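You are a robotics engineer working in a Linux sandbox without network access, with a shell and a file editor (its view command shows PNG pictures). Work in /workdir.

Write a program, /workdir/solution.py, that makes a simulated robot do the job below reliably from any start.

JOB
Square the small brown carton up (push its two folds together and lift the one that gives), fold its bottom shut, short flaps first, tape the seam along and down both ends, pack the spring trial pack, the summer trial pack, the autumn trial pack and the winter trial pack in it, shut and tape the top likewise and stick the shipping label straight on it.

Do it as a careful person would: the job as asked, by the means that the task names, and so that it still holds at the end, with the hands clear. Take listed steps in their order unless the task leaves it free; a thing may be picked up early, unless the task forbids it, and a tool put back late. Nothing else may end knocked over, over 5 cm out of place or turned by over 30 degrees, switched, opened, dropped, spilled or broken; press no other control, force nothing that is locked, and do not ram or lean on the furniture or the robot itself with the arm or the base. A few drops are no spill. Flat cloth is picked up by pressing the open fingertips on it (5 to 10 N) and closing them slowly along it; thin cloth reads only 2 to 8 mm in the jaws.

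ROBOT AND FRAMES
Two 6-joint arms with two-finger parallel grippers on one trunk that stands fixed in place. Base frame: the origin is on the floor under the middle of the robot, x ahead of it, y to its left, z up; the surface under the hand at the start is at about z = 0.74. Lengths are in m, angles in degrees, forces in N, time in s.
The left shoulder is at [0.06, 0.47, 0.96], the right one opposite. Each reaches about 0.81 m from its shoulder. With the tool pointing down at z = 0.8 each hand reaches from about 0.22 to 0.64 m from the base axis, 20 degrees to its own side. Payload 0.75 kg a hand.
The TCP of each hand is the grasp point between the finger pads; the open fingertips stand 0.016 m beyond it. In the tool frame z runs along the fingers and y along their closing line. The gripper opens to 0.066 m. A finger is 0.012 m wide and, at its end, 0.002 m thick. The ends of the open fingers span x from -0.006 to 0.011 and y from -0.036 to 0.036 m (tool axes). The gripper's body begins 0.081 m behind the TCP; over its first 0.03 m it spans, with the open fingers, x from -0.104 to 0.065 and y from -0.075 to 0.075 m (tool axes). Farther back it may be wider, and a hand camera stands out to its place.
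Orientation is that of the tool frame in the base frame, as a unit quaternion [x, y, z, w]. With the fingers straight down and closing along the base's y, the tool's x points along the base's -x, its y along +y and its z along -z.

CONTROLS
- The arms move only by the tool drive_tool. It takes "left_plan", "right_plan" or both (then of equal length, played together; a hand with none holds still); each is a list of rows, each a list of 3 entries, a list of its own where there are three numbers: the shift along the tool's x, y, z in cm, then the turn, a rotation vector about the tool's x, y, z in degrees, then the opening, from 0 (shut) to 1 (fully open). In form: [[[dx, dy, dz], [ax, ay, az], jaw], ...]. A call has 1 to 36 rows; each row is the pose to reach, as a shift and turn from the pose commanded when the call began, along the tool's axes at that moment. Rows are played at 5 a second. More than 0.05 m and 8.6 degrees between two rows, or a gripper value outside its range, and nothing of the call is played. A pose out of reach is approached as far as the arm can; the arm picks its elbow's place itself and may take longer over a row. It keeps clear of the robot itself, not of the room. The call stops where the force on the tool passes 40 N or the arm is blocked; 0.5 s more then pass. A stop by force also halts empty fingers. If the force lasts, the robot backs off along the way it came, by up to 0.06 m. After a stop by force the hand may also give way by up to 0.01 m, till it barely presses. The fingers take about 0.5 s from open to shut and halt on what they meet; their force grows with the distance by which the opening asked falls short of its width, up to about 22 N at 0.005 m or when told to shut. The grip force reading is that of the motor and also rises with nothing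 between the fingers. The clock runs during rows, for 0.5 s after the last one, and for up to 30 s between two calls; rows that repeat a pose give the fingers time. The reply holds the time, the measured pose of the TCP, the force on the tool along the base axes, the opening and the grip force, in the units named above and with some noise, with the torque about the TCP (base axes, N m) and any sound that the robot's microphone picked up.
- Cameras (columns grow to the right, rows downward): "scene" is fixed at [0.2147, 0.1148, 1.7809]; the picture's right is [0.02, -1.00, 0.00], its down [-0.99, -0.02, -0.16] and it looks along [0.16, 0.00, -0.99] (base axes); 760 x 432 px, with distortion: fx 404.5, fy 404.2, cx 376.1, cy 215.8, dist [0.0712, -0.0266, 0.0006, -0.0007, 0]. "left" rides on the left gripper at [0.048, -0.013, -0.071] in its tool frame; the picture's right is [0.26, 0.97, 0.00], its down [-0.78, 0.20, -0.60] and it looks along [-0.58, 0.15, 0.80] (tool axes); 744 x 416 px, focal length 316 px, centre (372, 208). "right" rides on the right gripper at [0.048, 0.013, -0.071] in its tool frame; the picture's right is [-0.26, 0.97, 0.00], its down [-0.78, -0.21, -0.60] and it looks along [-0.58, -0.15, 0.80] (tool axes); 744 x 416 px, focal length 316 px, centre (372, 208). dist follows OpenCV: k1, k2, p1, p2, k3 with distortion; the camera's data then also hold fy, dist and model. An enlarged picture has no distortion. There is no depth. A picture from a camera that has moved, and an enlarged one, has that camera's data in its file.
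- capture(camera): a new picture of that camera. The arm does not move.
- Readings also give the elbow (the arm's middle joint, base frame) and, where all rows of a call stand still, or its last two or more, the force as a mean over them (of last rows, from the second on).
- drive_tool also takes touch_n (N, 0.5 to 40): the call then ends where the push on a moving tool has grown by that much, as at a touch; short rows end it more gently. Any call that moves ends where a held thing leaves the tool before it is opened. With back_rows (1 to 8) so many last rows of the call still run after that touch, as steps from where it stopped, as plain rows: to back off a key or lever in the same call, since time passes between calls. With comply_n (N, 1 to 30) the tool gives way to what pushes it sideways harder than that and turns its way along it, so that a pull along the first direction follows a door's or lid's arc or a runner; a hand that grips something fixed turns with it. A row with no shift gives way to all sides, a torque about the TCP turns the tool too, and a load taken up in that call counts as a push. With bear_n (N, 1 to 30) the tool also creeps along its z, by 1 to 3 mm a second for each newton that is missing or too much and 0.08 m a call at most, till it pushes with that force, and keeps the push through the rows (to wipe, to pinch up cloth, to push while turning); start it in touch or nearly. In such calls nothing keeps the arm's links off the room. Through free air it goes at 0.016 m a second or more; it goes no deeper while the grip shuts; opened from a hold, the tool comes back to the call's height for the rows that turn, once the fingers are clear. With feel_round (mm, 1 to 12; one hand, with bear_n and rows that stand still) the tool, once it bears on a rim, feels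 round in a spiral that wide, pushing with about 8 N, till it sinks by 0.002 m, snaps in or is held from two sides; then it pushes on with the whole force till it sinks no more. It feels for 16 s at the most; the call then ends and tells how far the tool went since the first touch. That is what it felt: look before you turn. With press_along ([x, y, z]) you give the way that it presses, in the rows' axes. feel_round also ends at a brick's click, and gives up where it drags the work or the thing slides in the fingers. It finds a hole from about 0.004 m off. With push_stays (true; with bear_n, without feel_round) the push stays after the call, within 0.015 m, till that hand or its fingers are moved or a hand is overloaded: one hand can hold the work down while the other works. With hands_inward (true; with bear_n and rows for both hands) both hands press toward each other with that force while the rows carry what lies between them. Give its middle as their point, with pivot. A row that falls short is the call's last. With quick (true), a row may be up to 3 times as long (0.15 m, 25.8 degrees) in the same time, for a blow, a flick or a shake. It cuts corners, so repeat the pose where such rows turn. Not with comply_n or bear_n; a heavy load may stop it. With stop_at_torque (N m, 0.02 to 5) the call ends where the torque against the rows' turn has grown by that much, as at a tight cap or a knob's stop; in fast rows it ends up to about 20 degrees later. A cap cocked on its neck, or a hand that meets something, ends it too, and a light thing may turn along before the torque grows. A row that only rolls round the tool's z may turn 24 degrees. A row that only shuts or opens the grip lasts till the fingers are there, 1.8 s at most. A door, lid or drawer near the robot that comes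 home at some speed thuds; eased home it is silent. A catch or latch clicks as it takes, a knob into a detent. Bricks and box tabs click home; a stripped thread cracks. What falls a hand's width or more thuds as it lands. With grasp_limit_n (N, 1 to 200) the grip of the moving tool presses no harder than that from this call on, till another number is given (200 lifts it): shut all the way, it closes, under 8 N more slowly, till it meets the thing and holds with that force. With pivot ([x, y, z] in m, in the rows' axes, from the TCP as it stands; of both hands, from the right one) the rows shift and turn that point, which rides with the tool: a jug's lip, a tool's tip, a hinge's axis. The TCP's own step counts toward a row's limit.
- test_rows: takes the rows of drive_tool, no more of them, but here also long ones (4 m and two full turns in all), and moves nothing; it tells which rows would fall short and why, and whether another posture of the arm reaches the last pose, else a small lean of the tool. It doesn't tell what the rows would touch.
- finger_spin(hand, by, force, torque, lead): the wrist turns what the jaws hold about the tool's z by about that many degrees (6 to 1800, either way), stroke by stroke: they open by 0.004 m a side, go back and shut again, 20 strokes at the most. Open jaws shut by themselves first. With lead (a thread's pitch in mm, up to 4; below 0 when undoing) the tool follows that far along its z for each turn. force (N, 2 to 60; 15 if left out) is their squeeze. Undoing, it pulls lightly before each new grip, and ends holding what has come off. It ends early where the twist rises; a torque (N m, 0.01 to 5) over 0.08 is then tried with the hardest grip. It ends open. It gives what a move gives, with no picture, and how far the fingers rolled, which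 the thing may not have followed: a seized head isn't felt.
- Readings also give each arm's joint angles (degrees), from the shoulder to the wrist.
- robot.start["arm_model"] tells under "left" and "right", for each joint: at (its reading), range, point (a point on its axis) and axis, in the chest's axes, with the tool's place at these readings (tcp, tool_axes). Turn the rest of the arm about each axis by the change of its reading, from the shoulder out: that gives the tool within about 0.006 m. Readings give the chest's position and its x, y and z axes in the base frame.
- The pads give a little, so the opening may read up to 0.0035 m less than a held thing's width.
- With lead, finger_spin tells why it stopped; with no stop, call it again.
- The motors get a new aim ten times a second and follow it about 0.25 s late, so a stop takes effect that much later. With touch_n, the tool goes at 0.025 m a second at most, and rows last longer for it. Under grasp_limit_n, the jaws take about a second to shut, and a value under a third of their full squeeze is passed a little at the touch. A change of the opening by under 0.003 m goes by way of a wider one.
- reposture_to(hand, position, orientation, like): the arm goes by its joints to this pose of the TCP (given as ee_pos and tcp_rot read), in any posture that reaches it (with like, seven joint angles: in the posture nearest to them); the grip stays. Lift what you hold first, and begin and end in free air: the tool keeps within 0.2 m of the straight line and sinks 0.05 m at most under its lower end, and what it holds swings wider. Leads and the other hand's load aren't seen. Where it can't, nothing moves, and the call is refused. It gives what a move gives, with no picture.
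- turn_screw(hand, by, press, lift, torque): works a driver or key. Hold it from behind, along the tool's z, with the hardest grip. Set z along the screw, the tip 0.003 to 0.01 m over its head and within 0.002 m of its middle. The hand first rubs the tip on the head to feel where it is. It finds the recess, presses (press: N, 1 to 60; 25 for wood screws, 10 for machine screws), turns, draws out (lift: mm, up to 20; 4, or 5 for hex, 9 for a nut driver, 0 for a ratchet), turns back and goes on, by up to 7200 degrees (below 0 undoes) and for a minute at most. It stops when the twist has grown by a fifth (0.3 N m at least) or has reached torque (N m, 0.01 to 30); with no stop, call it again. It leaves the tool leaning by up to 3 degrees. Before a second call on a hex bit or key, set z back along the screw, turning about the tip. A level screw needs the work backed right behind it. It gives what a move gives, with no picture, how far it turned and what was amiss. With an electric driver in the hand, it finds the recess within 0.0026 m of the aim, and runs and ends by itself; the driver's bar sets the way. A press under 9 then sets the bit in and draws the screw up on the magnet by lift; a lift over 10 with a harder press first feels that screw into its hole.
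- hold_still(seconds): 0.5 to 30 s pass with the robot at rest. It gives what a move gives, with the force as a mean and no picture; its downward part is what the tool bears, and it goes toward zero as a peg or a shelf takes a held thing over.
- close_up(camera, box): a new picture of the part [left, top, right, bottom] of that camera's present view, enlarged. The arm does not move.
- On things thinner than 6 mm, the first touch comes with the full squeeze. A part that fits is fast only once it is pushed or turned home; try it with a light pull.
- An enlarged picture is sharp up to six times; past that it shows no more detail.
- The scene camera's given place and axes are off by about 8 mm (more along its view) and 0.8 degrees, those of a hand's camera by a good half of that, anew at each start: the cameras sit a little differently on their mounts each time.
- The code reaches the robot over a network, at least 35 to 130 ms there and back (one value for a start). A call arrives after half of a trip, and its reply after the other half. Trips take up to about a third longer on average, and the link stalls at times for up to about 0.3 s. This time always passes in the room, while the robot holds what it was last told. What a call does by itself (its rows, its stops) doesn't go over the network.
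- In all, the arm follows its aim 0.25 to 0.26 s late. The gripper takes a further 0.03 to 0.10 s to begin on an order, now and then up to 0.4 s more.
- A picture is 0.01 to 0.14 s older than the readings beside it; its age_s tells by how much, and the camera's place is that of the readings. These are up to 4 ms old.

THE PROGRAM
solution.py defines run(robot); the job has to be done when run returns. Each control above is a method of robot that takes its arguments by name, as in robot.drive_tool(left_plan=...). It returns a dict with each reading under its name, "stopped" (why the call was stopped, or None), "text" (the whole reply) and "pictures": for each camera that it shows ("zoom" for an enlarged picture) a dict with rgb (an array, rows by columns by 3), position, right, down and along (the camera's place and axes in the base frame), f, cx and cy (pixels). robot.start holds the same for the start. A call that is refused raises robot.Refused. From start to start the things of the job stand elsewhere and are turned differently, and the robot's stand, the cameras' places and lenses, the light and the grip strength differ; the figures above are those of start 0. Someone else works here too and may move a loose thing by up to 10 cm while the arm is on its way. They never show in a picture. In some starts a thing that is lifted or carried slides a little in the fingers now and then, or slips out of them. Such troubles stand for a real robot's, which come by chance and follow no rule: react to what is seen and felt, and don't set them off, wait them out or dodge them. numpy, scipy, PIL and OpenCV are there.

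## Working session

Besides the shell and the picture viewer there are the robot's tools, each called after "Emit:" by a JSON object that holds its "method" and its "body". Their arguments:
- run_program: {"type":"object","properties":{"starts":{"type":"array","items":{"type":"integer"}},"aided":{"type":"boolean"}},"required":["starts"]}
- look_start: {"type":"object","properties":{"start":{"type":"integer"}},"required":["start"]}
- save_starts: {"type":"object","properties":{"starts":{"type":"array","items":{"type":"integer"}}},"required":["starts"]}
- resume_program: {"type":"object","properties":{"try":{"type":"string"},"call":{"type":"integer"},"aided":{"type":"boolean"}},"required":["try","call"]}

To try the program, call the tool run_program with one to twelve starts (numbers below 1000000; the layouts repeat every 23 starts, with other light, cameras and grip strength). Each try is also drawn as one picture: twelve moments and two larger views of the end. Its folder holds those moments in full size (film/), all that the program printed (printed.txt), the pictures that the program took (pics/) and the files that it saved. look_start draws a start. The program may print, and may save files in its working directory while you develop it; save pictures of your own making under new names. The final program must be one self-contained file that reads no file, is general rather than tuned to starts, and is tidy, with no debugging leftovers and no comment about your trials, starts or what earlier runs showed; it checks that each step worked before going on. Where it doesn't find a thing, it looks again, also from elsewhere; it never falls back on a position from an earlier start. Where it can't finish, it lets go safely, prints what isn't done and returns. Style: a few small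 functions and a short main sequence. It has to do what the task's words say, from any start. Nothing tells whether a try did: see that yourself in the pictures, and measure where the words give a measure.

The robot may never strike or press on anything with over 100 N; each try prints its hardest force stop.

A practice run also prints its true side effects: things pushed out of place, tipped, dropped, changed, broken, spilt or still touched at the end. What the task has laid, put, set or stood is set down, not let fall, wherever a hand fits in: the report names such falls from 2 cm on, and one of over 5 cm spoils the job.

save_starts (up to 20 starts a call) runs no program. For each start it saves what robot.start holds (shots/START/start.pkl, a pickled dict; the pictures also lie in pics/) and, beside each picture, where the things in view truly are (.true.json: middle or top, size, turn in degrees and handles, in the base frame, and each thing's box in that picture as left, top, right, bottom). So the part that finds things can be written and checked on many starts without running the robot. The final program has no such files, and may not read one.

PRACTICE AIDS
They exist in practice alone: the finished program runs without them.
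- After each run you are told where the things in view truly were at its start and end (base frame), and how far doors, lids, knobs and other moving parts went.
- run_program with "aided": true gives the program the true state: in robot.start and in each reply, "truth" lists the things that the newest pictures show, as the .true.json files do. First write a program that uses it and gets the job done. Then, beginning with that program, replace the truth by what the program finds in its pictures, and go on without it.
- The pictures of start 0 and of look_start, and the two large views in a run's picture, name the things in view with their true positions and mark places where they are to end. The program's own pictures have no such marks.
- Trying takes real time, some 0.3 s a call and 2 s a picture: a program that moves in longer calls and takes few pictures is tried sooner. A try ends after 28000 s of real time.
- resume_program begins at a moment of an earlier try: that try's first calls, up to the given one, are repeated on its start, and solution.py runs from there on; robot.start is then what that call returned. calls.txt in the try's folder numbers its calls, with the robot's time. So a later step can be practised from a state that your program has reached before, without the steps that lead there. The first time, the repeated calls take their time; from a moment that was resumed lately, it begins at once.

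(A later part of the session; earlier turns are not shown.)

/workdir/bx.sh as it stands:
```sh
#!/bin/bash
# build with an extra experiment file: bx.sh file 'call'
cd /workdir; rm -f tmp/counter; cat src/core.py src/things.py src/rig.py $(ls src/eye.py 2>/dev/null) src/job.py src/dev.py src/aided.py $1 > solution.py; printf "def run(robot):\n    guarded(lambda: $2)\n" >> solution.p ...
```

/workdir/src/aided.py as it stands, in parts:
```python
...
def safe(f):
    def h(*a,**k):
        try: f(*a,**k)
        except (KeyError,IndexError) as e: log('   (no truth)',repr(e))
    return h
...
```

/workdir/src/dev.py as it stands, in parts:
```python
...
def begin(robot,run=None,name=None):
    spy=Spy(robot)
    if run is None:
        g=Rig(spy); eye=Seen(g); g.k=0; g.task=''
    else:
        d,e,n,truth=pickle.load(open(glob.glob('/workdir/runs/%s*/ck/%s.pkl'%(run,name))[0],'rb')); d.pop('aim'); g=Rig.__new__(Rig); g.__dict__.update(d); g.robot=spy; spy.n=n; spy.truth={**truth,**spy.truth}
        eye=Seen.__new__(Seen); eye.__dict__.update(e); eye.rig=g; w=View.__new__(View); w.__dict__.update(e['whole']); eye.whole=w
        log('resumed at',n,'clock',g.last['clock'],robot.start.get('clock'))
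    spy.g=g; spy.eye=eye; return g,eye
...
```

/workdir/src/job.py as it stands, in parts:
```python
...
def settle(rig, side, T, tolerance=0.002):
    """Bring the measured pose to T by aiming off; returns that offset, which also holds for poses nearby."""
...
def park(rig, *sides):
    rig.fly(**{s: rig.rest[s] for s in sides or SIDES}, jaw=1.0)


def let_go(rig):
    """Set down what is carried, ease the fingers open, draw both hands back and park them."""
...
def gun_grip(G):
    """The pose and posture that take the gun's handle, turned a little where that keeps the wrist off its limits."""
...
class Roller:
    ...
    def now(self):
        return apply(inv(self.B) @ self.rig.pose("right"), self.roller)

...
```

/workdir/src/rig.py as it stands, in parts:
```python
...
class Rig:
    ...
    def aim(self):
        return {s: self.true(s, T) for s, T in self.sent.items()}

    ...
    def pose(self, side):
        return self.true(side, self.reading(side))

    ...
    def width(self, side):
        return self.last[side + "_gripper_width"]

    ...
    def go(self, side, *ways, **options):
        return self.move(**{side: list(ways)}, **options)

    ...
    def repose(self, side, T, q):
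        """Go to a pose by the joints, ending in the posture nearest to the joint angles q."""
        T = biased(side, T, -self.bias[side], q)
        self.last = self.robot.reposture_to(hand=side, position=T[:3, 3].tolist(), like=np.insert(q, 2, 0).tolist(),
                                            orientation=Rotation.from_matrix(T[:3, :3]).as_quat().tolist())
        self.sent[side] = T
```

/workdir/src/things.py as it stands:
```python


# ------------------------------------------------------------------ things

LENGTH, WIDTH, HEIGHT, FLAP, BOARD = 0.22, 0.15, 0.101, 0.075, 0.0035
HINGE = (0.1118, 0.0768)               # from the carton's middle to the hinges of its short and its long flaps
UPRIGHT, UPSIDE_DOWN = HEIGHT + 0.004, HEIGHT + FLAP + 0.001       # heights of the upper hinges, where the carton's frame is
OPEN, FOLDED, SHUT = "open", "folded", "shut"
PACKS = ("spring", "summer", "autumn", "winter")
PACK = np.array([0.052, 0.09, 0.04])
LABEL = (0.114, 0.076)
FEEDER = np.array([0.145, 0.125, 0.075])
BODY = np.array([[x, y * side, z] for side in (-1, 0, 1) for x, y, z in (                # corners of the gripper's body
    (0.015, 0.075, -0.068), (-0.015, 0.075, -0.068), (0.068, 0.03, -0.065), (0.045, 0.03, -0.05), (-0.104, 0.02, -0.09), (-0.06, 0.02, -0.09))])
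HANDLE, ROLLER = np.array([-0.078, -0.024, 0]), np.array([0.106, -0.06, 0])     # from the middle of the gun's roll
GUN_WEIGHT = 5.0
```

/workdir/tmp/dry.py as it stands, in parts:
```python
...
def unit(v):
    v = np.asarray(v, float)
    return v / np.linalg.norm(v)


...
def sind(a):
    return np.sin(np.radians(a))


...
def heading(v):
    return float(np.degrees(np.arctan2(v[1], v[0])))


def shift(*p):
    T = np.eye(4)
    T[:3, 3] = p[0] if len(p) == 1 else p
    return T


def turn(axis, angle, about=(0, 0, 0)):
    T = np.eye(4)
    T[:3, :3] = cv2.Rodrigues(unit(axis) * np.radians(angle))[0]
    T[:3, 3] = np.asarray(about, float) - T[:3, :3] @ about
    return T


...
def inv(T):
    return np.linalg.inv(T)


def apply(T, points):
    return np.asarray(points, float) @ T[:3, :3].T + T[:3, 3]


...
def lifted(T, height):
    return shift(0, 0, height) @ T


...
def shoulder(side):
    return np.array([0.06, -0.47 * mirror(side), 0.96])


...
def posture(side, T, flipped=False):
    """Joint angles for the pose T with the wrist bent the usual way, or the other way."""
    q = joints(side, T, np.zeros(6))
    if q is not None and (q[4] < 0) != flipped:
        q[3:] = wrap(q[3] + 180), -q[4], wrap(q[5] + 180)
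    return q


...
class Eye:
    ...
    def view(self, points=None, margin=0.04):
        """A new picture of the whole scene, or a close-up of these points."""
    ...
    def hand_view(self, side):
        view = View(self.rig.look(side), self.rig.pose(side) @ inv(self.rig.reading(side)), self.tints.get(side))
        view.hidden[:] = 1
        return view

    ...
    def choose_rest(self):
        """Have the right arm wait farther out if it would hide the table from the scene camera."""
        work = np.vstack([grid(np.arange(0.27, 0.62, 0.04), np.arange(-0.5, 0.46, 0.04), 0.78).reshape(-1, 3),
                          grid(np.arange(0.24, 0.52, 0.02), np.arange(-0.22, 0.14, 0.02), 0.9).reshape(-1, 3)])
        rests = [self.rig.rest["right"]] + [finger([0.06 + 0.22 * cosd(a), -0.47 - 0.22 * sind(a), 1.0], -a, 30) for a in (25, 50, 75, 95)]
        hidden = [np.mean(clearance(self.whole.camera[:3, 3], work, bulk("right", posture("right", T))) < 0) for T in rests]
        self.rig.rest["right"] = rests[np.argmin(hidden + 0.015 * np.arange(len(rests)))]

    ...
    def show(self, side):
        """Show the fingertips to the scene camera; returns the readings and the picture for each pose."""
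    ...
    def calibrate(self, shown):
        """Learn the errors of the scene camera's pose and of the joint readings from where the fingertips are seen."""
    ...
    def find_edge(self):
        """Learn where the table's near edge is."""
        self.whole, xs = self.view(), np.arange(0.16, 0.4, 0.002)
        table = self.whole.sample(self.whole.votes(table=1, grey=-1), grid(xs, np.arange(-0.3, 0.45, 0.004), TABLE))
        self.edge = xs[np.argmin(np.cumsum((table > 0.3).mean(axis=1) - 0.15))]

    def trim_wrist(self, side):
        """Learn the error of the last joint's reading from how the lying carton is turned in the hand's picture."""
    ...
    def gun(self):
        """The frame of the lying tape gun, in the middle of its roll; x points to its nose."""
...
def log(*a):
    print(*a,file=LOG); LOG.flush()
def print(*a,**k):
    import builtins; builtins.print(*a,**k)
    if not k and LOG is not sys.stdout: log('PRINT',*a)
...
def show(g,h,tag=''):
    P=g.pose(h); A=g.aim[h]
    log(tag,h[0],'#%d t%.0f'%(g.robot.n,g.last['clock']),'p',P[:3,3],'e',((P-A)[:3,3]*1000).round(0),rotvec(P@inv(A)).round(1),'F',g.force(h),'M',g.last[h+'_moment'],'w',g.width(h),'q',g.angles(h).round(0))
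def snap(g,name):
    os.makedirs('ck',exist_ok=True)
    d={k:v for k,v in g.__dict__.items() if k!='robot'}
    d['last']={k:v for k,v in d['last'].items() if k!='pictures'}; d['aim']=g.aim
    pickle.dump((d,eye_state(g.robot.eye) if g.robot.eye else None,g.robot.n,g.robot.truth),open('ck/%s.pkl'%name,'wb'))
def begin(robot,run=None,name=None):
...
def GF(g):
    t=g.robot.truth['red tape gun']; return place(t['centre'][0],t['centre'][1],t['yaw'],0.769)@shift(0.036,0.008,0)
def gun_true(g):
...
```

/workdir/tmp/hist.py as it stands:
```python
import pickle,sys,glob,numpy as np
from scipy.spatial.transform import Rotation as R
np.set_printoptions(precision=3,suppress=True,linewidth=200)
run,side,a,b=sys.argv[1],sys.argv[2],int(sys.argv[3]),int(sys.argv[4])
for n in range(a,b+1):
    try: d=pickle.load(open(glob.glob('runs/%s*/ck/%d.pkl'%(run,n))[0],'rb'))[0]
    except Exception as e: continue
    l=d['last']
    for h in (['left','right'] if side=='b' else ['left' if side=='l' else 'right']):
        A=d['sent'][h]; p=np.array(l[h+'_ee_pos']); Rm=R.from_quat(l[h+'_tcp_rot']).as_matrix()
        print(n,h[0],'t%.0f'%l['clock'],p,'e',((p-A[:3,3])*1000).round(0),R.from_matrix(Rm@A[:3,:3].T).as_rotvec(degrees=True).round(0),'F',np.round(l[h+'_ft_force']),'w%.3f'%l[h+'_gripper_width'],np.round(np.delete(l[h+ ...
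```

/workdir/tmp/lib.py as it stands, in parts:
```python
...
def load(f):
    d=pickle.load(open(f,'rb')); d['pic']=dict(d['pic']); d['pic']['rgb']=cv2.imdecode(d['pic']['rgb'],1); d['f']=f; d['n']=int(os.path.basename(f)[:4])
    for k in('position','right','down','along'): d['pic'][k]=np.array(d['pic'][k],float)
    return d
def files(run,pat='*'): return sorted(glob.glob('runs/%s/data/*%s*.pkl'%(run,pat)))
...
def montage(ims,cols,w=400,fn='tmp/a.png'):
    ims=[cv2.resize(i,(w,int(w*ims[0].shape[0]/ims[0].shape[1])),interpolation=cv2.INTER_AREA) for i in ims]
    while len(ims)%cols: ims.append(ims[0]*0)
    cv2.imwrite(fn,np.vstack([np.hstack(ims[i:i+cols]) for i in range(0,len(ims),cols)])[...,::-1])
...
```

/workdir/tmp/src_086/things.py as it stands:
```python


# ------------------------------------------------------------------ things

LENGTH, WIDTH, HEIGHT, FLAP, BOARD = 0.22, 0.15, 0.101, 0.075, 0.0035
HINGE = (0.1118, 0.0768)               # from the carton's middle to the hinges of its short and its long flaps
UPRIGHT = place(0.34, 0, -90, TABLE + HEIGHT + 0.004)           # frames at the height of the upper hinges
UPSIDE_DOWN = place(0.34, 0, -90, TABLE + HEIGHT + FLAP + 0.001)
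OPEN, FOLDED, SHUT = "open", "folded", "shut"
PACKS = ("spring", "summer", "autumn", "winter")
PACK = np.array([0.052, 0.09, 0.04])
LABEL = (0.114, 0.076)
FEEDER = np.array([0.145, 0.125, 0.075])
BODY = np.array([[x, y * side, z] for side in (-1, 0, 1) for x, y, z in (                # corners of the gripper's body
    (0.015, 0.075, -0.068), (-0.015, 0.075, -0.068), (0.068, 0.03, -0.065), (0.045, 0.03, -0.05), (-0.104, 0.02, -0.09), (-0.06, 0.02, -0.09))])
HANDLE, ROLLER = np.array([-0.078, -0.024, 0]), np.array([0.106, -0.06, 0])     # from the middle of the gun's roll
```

View /workdir/runs/089_start10/film.png

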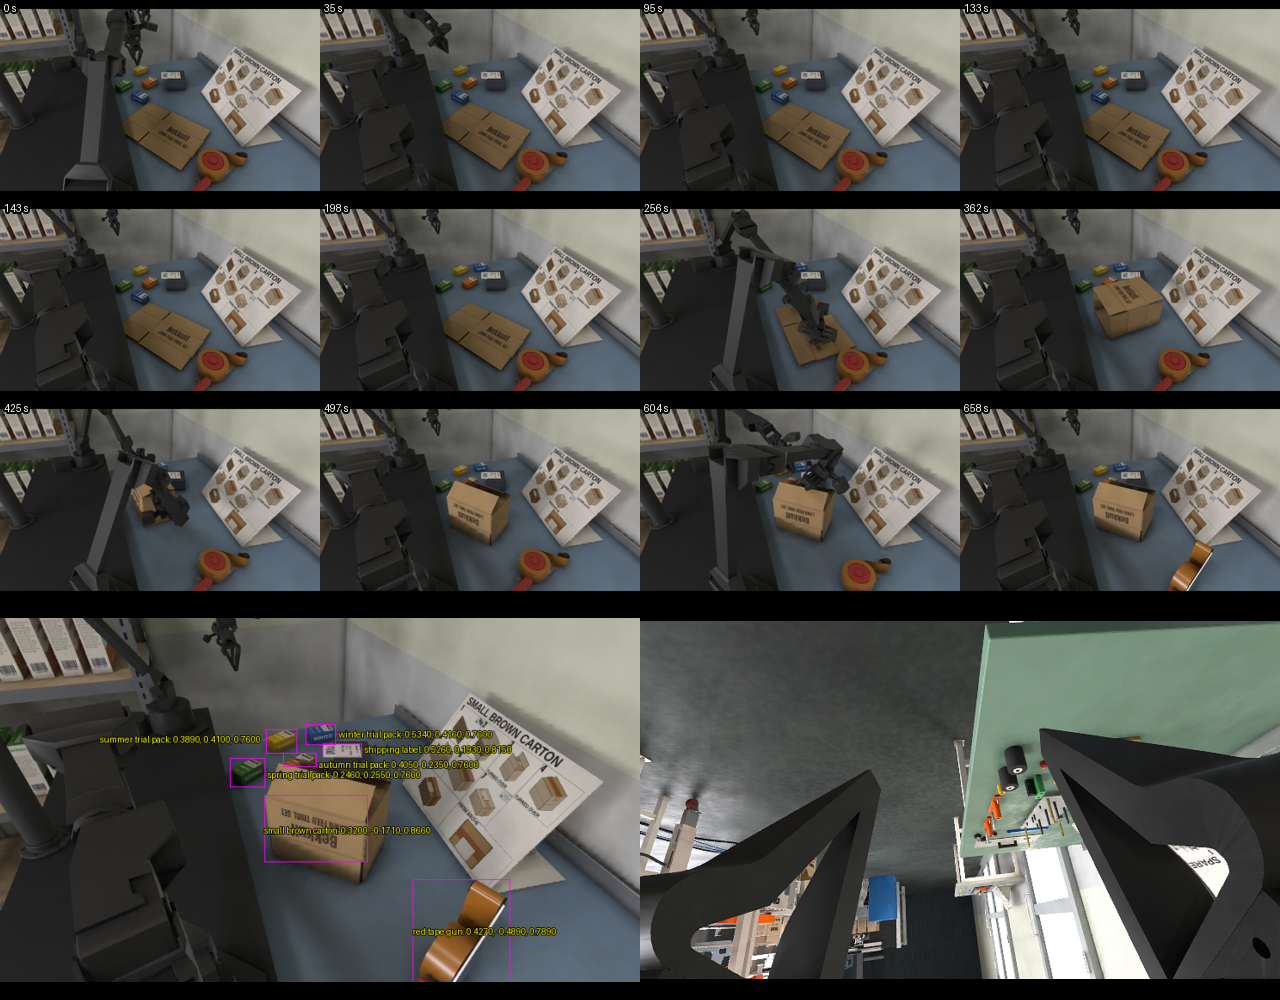

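```bash
cd /workdir && grep -l "held thing left" runs/*/log.txt | while read f; do echo $f; grep -B2 "held thing left" $f | cut -c1-150; done 2>/dev/null | tail -60; python3 - <<'E'
import pickle,glob
for r in sorted(glob.glob('runs/08[69]_*')):
    m={'left':0,'right':0}
    for f in glob.glob(r+'/ck/[0-9]*.pkl'):
        l=pickle.load(open(f,'rb'))[0]['last']
        for s in m:
            if l[s+'_gripper_width']>0.015: m[s]=max(m[s],l[s+'_finger_force'])
    print(r,m)
E
```

```text
  #197 drive_tool: stopped in row 5 (left hand): the held thing left the tool; the commanded pose is now the  | 
FAILED stopped in row 5 (left hand): the held thing left the tool; the commanded pose is now the measured one
runs/054_start11/log.txt
short #72 bbf=-1.5 bw=92.5 fbf=-1.5 lbf=101.3 ltf=0.3 lw=87.5 rbf=95.3 rtf=-0.0 rw=87.5 | ([0.273, -0.004, 0.866], -88.0, 90) | F [-0.3  0.2  4.6] [ 1
tucked #74 bbf=33.0 btf=-1.6 bw=89.2 fbf=-1.4 lbf=112.4 ltf=0.3 lw=90.8 rbf=83.7 rw=90.8 | ([0.264, -0.003, 0.866], -91.0, 90) | F [ 4.4 -3.6  1.3] [3
  #75 drive_tool: stopped in row 18 (right hand): the held thing left the tool; the commanded pose is now th | 
FAILED stopped in row 18 (right hand): the held thing left the tool; the commanded pose is now the measured one
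runs/055_start11/log.txt
ready #70 bbf=0.0 bw=90.8 fbf=1.2 lbf=-1.4 ltf=0.3 lw=89.2 rbf=-0.3 rtf=-0.0 rw=89.2 | ([0.267, -0.013, 0.866], -88.0, 90) | F [ 0.3 -0.9  2.2] [ 1.  
short #72 bbf=-1.5 bw=92.6 fbf=-1.5 lbf=102.1 ltf=0.3 lw=87.4 rbf=95.2 rtf=-0.0 rw=87.4 | ([0.273, -0.005, 0.866], -88.0, 90) | F [-1.   0.7  4.5] [ 1
  #73 drive_tool: stopped in row 16 (right hand): the held thing left the tool; the commanded pose is now th | 
tucked #75 bbf=18.7 btf=-0.8 bw=88.6 fbf=-1.3 lbf=111.2 ltf=0.3 lw=91.4 rbf=77.1 rw=91.4 | ([0.258, 0.008, 0.866], -96.0, 87) | F [ 1.4 -5.1  3.2] [2.
held #77 bbf=20.0 btf=-0.8 bw=88.6 fbf=-1.3 lbf=85.7 lw=91.4 rbf=77.5 rtf=-0.0 rw=91.4 | ([0.248, 0.003, 0.866], -93.0, 87) | F [ 4.6 -1.8  7.2] [-1.5
  #80 drive_tool: stopped in row 1 (right hand): the held thing left the tool; the commanded pose is now the | 
runs/059_start11/log.txt
 l #76 t127 p [0.3687 0.0636 0.9153] e [ 2. -6. 13.] [-1.7 -2.4 -0.6] F [-2.4  1.   8.9] M [0.24, -0.21, 0.03] w 0.0002 q [  39.   20.  111.   86.   3
 r #76 t127 p [ 0.2791 -0.0848  0.9247] e [-1.  9. 13.] [ 2.3 -2.7  0.6] F [-4.1  1.   9.8] M [-0.47, -1.0, -0.75] w 0.0111 q [ 39.  16. 114.  70.  58
  #77 drive_tool: stopped in row 3 (right hand): the held thing left the tool; the commanded pose is now the | 
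runs/060_start11/log.txt
 l #78 t129 p [0.367  0.0607 0.9168] e [ 1. -9. 15.] [-1.9 -2.6 -1.2] F [-2.8 -0.5 10.5] M [0.41, -0.16, 0.07] w 0.0002 q [  39.   20.  111.   85.   3
 r #78 t129 p [ 0.2979 -0.0916  0.9343] e [ 4.  6. 12.] [ 2.3 -4.7  0.6] F [ 0.7  2.  13.9] M [-2.94, -2.91, -0.14] w 0.0037 q [ 34.  27. 102.  70.  7
  #79 drive_tool: stopped in row 6 (right hand): the held thing left the tool; the commanded pose is now the | 
runs/061_start11/log.txt
slid #78 bbf=-0.2 btf=-3.1 bw=91.5 fbf=35.5 lbf=113.0 ltf=0.3 lw=88.5 rbf=83.4 rw=88.5 | ([0.273, -0.02, 0.875], -84.0, 93) | F [-0.6 -1.4 10.2] [-4.1
 r #78 t129 p [ 0.2965 -0.0954  0.9414] e [-7.  7.  2.] [ 0.9 -3.   1.9] F [-4.1  0.4  2.7] M [-1.3, -1.26, -0.22] w 0.0118 q [ 33.  24. 107.  74.  77
  #79 drive_tool: stopped in row 3 (right hand): the held thing left the tool; the commanded pose is now the | 
runs/078_start11/log.txt
  box #187 folded [ 0.389 -0.099  0.917] -45 {'l': 85, 'r': 85, 'n': 33, 'f': 35} wall 90 tilt 90
  box #191 shut [ 0.415 -0.077  0.917] -52 {'l': 87, 'r': 85, 'n': 35, 'f': 36} wall 90 tilt 90
  #192 drive_tool: stopped in row 6 (left hand): the held thing left the tool; the commanded pose is now the  | 
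runs/081_start11/log.txt
  #11 drive_tool: stopped in row 10 (left hand): the held thing left the tool; the commanded pose is now the | 
runs/086_start16/log.txt
  box #202 open [ 0.346 -0.012  0.917] -92 {'l': -1, 'r': 0, 'n': 1, 'f': 0} wall 85 tilt 90
    short #205 [ 0.352 -0.015] -94 [101, 82, -2, -1] [ 0 -1  6] [-1 -1  5] 
  #207 drive_tool: stopped in row 12 (right hand): the held thing left the tool; the commanded pose is now th | 
--
  box #228 open [0.35  0.01  0.917] -85 {'l': 88, 'r': 71, 'n': 16, 'f': -1} wall 87 tilt 90
    short #231 [0.348 0.01 ] -84 [103, 86, 16, -1] [0 1 4] [ 0 -2  4] 
  #233 drive_tool: stopped in row 12 (right hand): the held thing left the tool; the commanded pose is now th | 
--
  box #363 open [0.336 0.037 0.845] -80 {'l': 1, 'r': 1, 'n': 0, 'f': -1} wall 89 tilt 90
  box #365 open [0.336 0.037 0.845] -80 {'l': 1, 'r': 1, 'n': 0, 'f': -1} wall 89 tilt 90
  #368 drive_tool: stopped in row 5 (left hand): the held thing left the tool; the commanded pose is now the  | 
runs/086_start8/log.txt
  box #161 open [ 0.345 -0.003  0.917] -87 {'l': -1, 'r': -1, 'n': 0, 'f': 0} wall 86 tilt 90
    short #164 [ 0.35  -0.003] -88 [106, 91, -2, 0] [-3  3  9] [1 0 6] 
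  #166 drive_tool: stopped in row 12 (right hand): the held thing left the tool; the commanded pose is now th | 
runs/089_start10/log.txt
  pack #62 winter 0.308 0.111 31  err (-4 1 -1.7) tilt 0 m0.86 2.0s
  stays 0.77 [0.0042 0.0071 3.3189]
  #71 drive_tool: stopped in row 10 (left hand): the held thing left the tool; the commanded pose is now the | 
--
  stays 0.97 [ 0.0049  0.0013 -0.4002]
    grasp [-0.0081 -0.0019 -0.002 ] 0.0217
  #303 drive_tool: stopped in row 8 (right hand): the held thing left the tool; the commanded pose is now the | 
--
  stays 0.96 [ 0.0031 -0.0041 -0.8712]
    grasp [-0.0012 -0.0034 -0.0009] 0.0221
  #346 drive_tool: stopped in row 11 (right hand): the held thing left the tool; the commanded pose is now th | heard: thud
runs/086_start1 {'left': 33.4, 'right': 33.6}
runs/086_start10 {'left': 33.5, 'right': 1.2}
runs/086_start12 {'left': 33.1, 'right': 0.2}
runs/086_start16 {'left': 33.6, 'right': 33.6}
runs/086_start19 {'left': 28.2, 'right': 0.3}
runs/086_start21 {'left': 33.8, 'right': 33.9}
runs/086_start4 {'left': 27.4, 'right': 1.6}
runs/086_start8 {'left': 25.4, 'right': 1.4}
runs/089_start1 {'left': 33.2, 'right': 34.0}
runs/089_start10 {'left': 33.3, 'right': 33.3}
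runs/089_start13 {'left': 33.3, 'right': 2.5}
```

```bash
cd /workdir && python3 tmp/hist.py 089_start1 r 244 272; cat > tmp/v1.py <<'E'
exec(open('/workdir/tmp/lib.py').read())
fs=files('089_start1','')
ims=[]
for f in fs:
    n=int(os.path.basename(f)[:4])
    if n in (254,260,264,270,280,284): ims.append(load(f)['pic']['rgb'])
montage(ims,2,700)
E
python3 tmp/v1.py
```

```text
244 r t448 [ 0.377 -0.122  0.877] e [  8. -19. -13.] [-2. -0. -1.] F [ -4. -13.   0.] w0.066 [ 37  16 120  81  26  57] 
245 r t452 [ 0.483 -0.215  0.892] e [ 11. -22.  -6.] [-1. -0. -2.] F [ 3. -6.  2.] w0.066 [14 38 78 49 81 40] 
246 r t454 [ 0.498 -0.224  0.89 ] e [-4. -1. -9.] [-1.  1. -0.] F [-7. -1.  1.] w0.066 [12 43 72 48 86 41] 
247 r t456 [ 0.497 -0.226  0.974] e [ -0.  -1. -25.] [-1.  3. -0.] F [ 0.  1. -3.] w0.066 [12 38 63 48 96 50] 
248 r t461 [ 0.123 -0.669  1.014] e [ 0.  0. -2.] [ 1.  0. -0.] F [ 1. -3.  2.] w0.066 [-77 -49 141   6  59   1] 
249 r t461 [ 0.123 -0.669  1.014] e [ 0.  0. -2.] [ 1.  0. -0.] F [ 1. -3.  2.] w0.066 [-77 -49 141   6  59   1] 
250 r t467 [ 0.359 -0.189  1.048] e [-2. -4. -9.] [-1.  1.  0.] F [-4. -2. -1.] w0.000 [28  9 87 34 88 86] 
251 r t467 [ 0.359 -0.189  1.048] e [-2. -4. -9.] [-1.  1.  0.] F [-4. -2. -1.] w0.000 [28  9 87 34 88 86] 
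252 r t469 [ 0.363 -0.186  1.004] e [-0. -2. -3.] [-1.  0. -0.] F [ 0. -0.  2.] w0.000 [28 11 94 35 80 83] 
253 r t472 [ 0.374 -0.175  0.953] e [1. 0. 5.] [ 0. -0. -0.] F [ 0. -0. 10.] w0.000 [28 16 97 37 72 78] 
254 r t473 [ 0.374 -0.175  0.949] e [1. 1. 5.] [ 0. -0. -0.] F [ 2.  1. 10.] w0.000 [28 16 97 37 71 78] 
255 r t474 [ 0.374 -0.175  0.949] e [3. 2. 9.] [ 1. -0. -0.] F [ 3.  0. 18.] w0.000 [28 16 98 37 70 77] 
256 r t475 [ 0.374 -0.175  0.949] e [3. 2. 9.] [ 1. -0. -0.] F [ 3.  0. 18.] w0.000 [28 16 98 37 70 77] 
257 r t475 [ 0.374 -0.175  0.949] e [3. 2. 9.] [ 1. -0. -0.] F [ 3.  0. 18.] w0.000 [28 16 98 37 70 77] 
258 r t479 [ 0.374 -0.175  0.949] e [2. 2. 9.] [ 1. -0. -0.] F [ 1. -0. 18.] w0.000 [28 16 98 38 70 77] 
259 r t480 [ 0.374 -0.175  0.948] e [3. 2. 8.] [ 1. -0. -0.] F [ 1. -1. 16.] w0.000 [28 16 98 38 70 77] 
260 r t481 [ 0.374 -0.175  0.948] e [2. 2. 8.] [ 1. -0. -0.] F [-1. -2. 18.] w0.000 [28 16 98 38 70 77] 
261 r t483 [ 0.37  -0.178  1.021] e [  1.  -1. -17.] [-1.  2. -1.] F [ 0.  1. -3.] w0.000 [28 13 87 35 84 86] 
262 r t488 [ 0.124 -0.669  1.015] e [ 2.  0. -1.] [ 1.  0. -0.] F [ 1. -1.  2.] w0.066 [-77 -49 141   5  59   2] 
263 r t488 [ 0.124 -0.669  1.015] e [ 2.  0. -1.] [ 1.  0. -0.] F [ 1. -1.  2.] w0.066 [-77 -49 141   5  59   2] 
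264 r t490 [ 0.123 -0.668  1.014] e [-1.  1. -1.] [0. 0. 0.] F [ 1.  1. -1.] w0.066 [-77 -49 141   5  60   2] 
265 r t491 [ 0.119 -0.643  1.052] e [-1.  0. -7.] [ 1.  1. -1.] F [ 0. -1. -2.] w0.066 [-76 -54 136   4  71   3] 
266 r t493 [ 0.119 -0.643  1.053] e [-1.  0. -6.] [ 1.  1. -0.] F [ 0. -0. -2.] w0.066 [-76 -54 135   4  71   3] 
267 r t495 [ 0.119 -0.642  1.053] e [-1.  1. -6.] [ 1.  1. -0.] F [ 0. -1. -1.] w0.066 [-75 -54 135   4  71   3] 
268 r t496 [ 0.122 -0.668  1.016] e [-0.  1. -0.] [0. 0. 0.] F [ 1. -1.  1.] w0.066 [-78 -49 141   6  59   0] 
269 r t497 [ 0.122 -0.668  1.015] e [-0.  1. -1.] [0. 0. 0.] F [-0.  0.  2.] w0.066 [-78 -49 142   6  59   1] 
270 r t497 [ 0.122 -0.668  1.015] e [-0.  1. -1.] [0. 0. 0.] F [-0.  0.  2.] w0.066 [-78 -49 142   6  59   1] 
271 r t503 [ 0.45  -0.247  1.006] e [-1.  2. -3.] [-1.  1.  0.] F [-4.  0. -1.] w0.066 [10 20 88 50 85 51] 
272 r t503 [ 0.45  -0.247  1.006] e [-1.  2. -3.] [-1.  1.  0.] F [-4.  0. -1.] w0.066 [10 20 88 50 85 51] 
```

View /workdir/tmp/a.png

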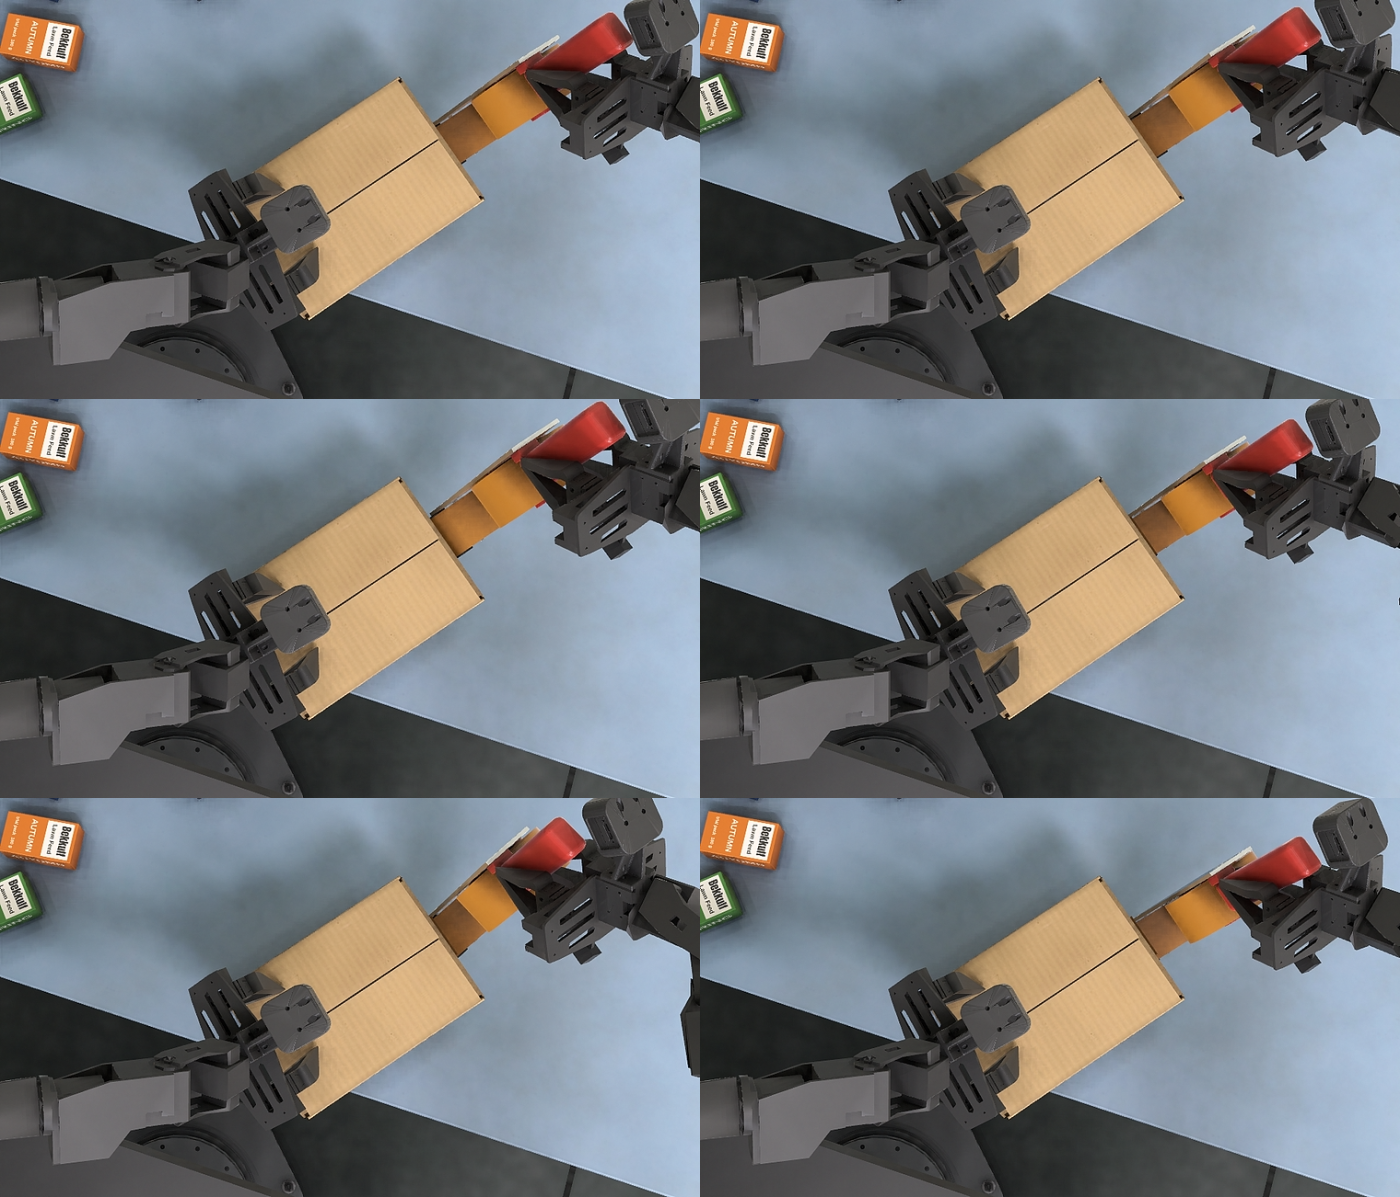

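```bash
cd /workdir && sed -i "s#glob.glob('runs/%s\*/ck/%d.pkl'%(run,n))\[0\]#sorted(glob.glob('runs/%s*/ck/%d.pkl'%(run,n)),key=len)[0]#" tmp/hist.py && sed -i "s#glob.glob('/workdir/runs/%s\*/ck/%s.pkl'%(run,name))\[0\]#sorted(glob.glob('/workdir/runs/%s*/ck/%s.pkl'%(run,name)),key=len)[0]#" src/dev.py && python3 tmp/hist.py 089_start1 r 244 282 | awk 'NR%1==0' | grep -v xxx | cut -c1-150
```

```text
244 r t445 [ 0.56  -0.531  0.764] e [-4.  2. -4.] [0. 0. 0.] F [-2.  1.  2.] w0.066 [-16  37 110  93  24  53] 
245 r t446 [ 0.559 -0.53   0.763] e [-4.  2. -5.] [ 0.  1. -0.] F [-1.  0.  2.] w0.022 [-16  37 110  92  24  53] 
246 r t446 [ 0.559 -0.53   0.763] e [-4.  2. -5.] [ 0.  1. -0.] F [-1.  0.  2.] w0.022 [-16  37 110  92  24  53] 
247 r t448 [ 0.555 -0.531  0.802] e [ -8.   1. -24.] [-0.  2.  0.] F [ 4. -0. -8.] w0.022 [-16  30 110  75  24  72] 
248 r t450 [ 0.459 -0.516  0.954] e [ -2.   2. -15.] [-0.  2.  1.] F [ 4. -2. -6.] w0.022 [-19  -4 126  49  36  99] 
249 r t457 [ 0.595 -0.272  1.127] e [  1.  -3. -17.] [-0.  2. -0.] F [-7. -1. -7.] w0.022 [  9  24  56  37  72 -42] 
250 r t458 [ 0.608 -0.284  1.023] e [ -1.  -1. -11.] [-1.  1.  0.] F [ 0. -0. -2.] w0.022 [  5  30  67  47  66 -53] 
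251 r t460 [ 0.595 -0.273  1.004] e [  1.  -1. -30.] [-1.  3.  0.] F [ 9.  2. -4.] w0.022 [  7  28  72  47  64 -53] 
252 r t460 [ 0.599 -0.271  1.02 ] e [ -0.  -3. -26.] [-1.  2. -0.] F [-2. -0. -6.] w0.022 [  7  28  70  47  65 -51] 
253 r t463 [ 0.568 -0.257  1.02 ] e [ 13. -24. -25.] [-3. -0. -1.] F [12. -3. -4.] w0.022 [ 10  21  81  46  58 -54] 
254 r t463 [ 0.568 -0.257  1.02 ] e [ 13. -24. -25.] [-3. -0. -1.] F [12. -3. -4.] w0.022 [ 10  21  81  46  58 -54] 
255 r t464 [ 0.568 -0.251  1.03 ] e [ 12. -24. -30.] [-3. -0. -0.] F [ 4. -4. -7.] w0.022 [ 11  21  79  45  59 -52] 
256 r t464 [ 0.568 -0.251  1.03 ] e [ 12. -24. -30.] [-3. -0. -0.] F [ 4. -4. -7.] w0.022 [ 11  21  79  45  59 -52] 
257 r t465 [ 0.564 -0.243  1.042] e [ 15. -26. -34.] [-4. -1.  0.] F [ 6. -4. -7.] w0.023 [ 12  20  78  44  59 -50] 
258 r t465 [ 0.564 -0.243  1.042] e [ 15. -26. -34.] [-4. -1.  0.] F [ 6. -4. -7.] w0.023 [ 12  20  78  44  59 -50] 
259 r t467 [ 0.561 -0.239  1.057] e [ 18. -30. -34.] [-4. -1.  0.] F [ 6. -4. -8.] w0.023 [ 12  19  76  42  60 -48] 
260 r t467 [ 0.561 -0.239  1.057] e [ 18. -30. -34.] [-4. -1.  0.] F [ 6. -4. -8.] w0.023 [ 12  19  76  42  60 -48] 
261 r t468 [ 0.559 -0.237  1.072] e [ 23. -35. -34.] [-5. -2.  0.] F [ 8. -5. -8.] w0.023 [ 13  18  75  41  62 -46] 
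262 r t468 [ 0.559 -0.237  1.072] e [ 23. -35. -34.] [-5. -2.  0.] F [ 8. -5. -8.] w0.023 [ 13  18  75  41  62 -46] 
263 r t469 [ 0.557 -0.235  1.081] e [ 25. -37. -34.] [-5. -2.  0.] F [ 8. -4. -7.] w0.023 [ 13  18  74  40  62 -44] 
264 r t469 [ 0.557 -0.235  1.081] e [ 25. -37. -34.] [-5. -2.  0.] F [ 8. -4. -7.] w0.023 [ 13  18  74  40  62 -44] 
265 r t472 [ 0.599 -0.269  1.078] e [ -0.  -2. -17.] [-1.  2. -0.] F [-8. -1. -7.] w0.022 [  7  27  60  44  72 -44] 
266 r t473 [ 0.598 -0.27   1.032] e [ -1.  -2. -13.] [-1.  2.  0.] F [ 1.  0. -2.] w0.022 [  7  28  68  46  66 -51] 
267 r t474 [ 0.598 -0.269  1.026] e [ -1.  -3. -11.] [-1.  1.  0.] F [ 0. -1. -2.] w0.022 [  7  28  70  47  64 -52] 
268 r t475 [ 0.599 -0.269  1.024] e [ -1.  -3. -11.] [-1.  1.  0.] F [ 0. -0. -2.] w0.022 [  7  28  70  47  64 -52] 
269 r t477 [ 0.566 -0.247  1.009] e [ 15. -27. -25.] [-3. -1. -0.] F [12. -2. -4.] w0.022 [ 11  21  82  47  55 -55] 
270 r t477 [ 0.566 -0.247  1.009] e [ 15. -27. -25.] [-3. -1. -0.] F [12. -2. -4.] w0.022 [ 11  21  82  47  55 -55] 
271 r t478 [ 0.563 -0.24   1.008] e [ 16. -28. -26.] [-3. -1. -0.] F [11. -4. -3.] w0.023 [ 12  21  83  47  54 -55] 
272 r t478 [ 0.563 -0.24   1.008] e [ 16. -28. -26.] [-3. -1. -0.] F [11. -4. -3.] w0.023 [ 12  21  83  47  54 -55] 
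273 r t479 [ 0.562 -0.238  1.008] e [ 19. -33. -26.] [-4. -2. -0.] F [13. -4. -4.] w0.023 [ 13  21  84  46  53 -55] 
274 r t479 [ 0.562 -0.238  1.008] e [ 19. -33. -26.] [-4. -2. -0.] F [13. -4. -4.] w0.023 [ 13  21  84  46  53 -55] 
275 r t481 [ 0.56  -0.236  1.017] e [ 20. -35. -32.] [-5. -2.  0.] F [ 8. -5. -9.] w0.023 [ 13  20  83  44  54 -53] 
276 r t481 [ 0.56  -0.236  1.017] e [ 20. -35. -32.] [-5. -2.  0.] F [ 8. -5. -9.] w0.023 [ 13  20  83  44  54 -53] 
277 r t482 [ 0.557 -0.23   1.032] e [ 23. -38. -32.] [-5. -3.  0.] F [ 9. -5. -7.] w0.024 [ 14  19  81  43  55 -51] 
278 r t482 [ 0.557 -0.23   1.032] e [ 23. -38. -32.] [-5. -3.  0.] F [ 9. -5. -7.] w0.024 [ 14  19  81  43  55 -51] 
279 r t484 [ 0.552 -0.223  1.047] e [ 25. -38. -33.] [-5. -3.  1.] F [10. -6. -8.] w0.024 [ 15  18  80  42  56 -49] 
280 r t484 [ 0.552 -0.223  1.047] e [ 25. -38. -33.] [-5. -3.  1.] F [10. -6. -8.] w0.024 [ 15  18  80  42  56 -49] 
281 r t486 [ 0.597 -0.268  1.032] e [ -2.  -2. -18.] [-1.  2. -0.] F [-7. -0. -6.] w0.022 [  7  28  69  46  66 -50] 
282 r t487 [ 0.599 -0.268  1.021] e [ -1.  -1. -13.] [-1.  1.  0.] F [ 1.  0. -2.] w0.022 [  7  28  70  47  64 -52] 
```

```bash
cd /workdir && cat > tmp/x2.py <<'E'
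def inhand(g,eye,tag):
    v=eye.hand_view('right'); eye.view(g.pose('right')[:3,3],0.2)
    t=g.robot.now.get('red tape gun')
    if not t: log('   ',tag,'no truth'); return
    H=inv(g.pose('right')); c=apply(H,t['centre']); h=apply(H,t['handles'][0]); d=c-h
    log('   ',tag,'#%d'%g.robot.n,'handle',(1000*h).round(0),'droop %.1f'%(90-heading([d[2],d[0]])),'side %.1f'%np.degrees(np.arcsin(d[1]/np.linalg.norm(d))),'w %.4f'%g.width('right'),'z %.3f'%t['centre'][2])
def cycle(g,eye,kind):
    G=eye.gun(); T,q=gun_grip(G); g.repose('right',lifted(T,0.08),q)
    settle(g,'right',lifted(T,0.05)); g.go('right',lifted(g.aim['right'],-0.05),step=0.012); g.go('right',0.0); inhand(g,eye,'grasp')
    g.load=('right','gun')
    if kind=='A':
        g.go('right',lifted(T,0.05),step=0.01); inhand(g,eye,'lift')
        g.last=g.robot.hold_still(seconds=4); inhand(g,eye,'4s')
        g.go('right',lifted(T,0.10),step=0.02); inhand(g,eye,'high')
        g.go('right',lifted(T,0.04),step=0.02); inhand(g,eye,'low')
    else:
        def up(a):
            p=T[:3,3]; away=(p-shoulder('right'))*[1,1,0]; d=max(0,np.linalg.norm(away)-0.3)
            return shift(-unit(away)*d*a/75+(0.19*sind(a)+0.01)*Z)@T@turn(Y,-a)
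        for a in (15,30,45,60,75):
            g.go('right',up(a-7),up(a),step=0.02); inhand(g,eye,'up%d'%a)
        g.go('right',lifted(up(75),0.05)); inhand(g,eye,'hang')
        g.go('right',*[up(a) for a in range(75,0,-8)],step=0.02); inhand(g,eye,'down')
    g.load=None
    g.go('right',lifted(T,-0.003),None,step=0.006); g.go('right',1.0); g.go('right',lifted(T,0.12),step=0.015)
    g.repose('right',g.rest['right'],posture('right',g.rest['right']))
def guns(robot):
    g,eye=begin(robot); g.task=''
    eye.choose_rest(); park(g); eye.calibrate(eye.show('left')+eye.show('right')); eye.find_edge(); eye.trim_wrist('right'); snap(g,'cal'); log('cal',g.robot.n)
    for kind in 'ABAB':
        log(kind)
        try: cycle(g,eye,kind)
        except Failed as e: log('FAILED',e); let_go(g)
E
./bx.sh tmp/x2.py 'guns(robot)'
```

```text
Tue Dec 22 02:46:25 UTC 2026
```

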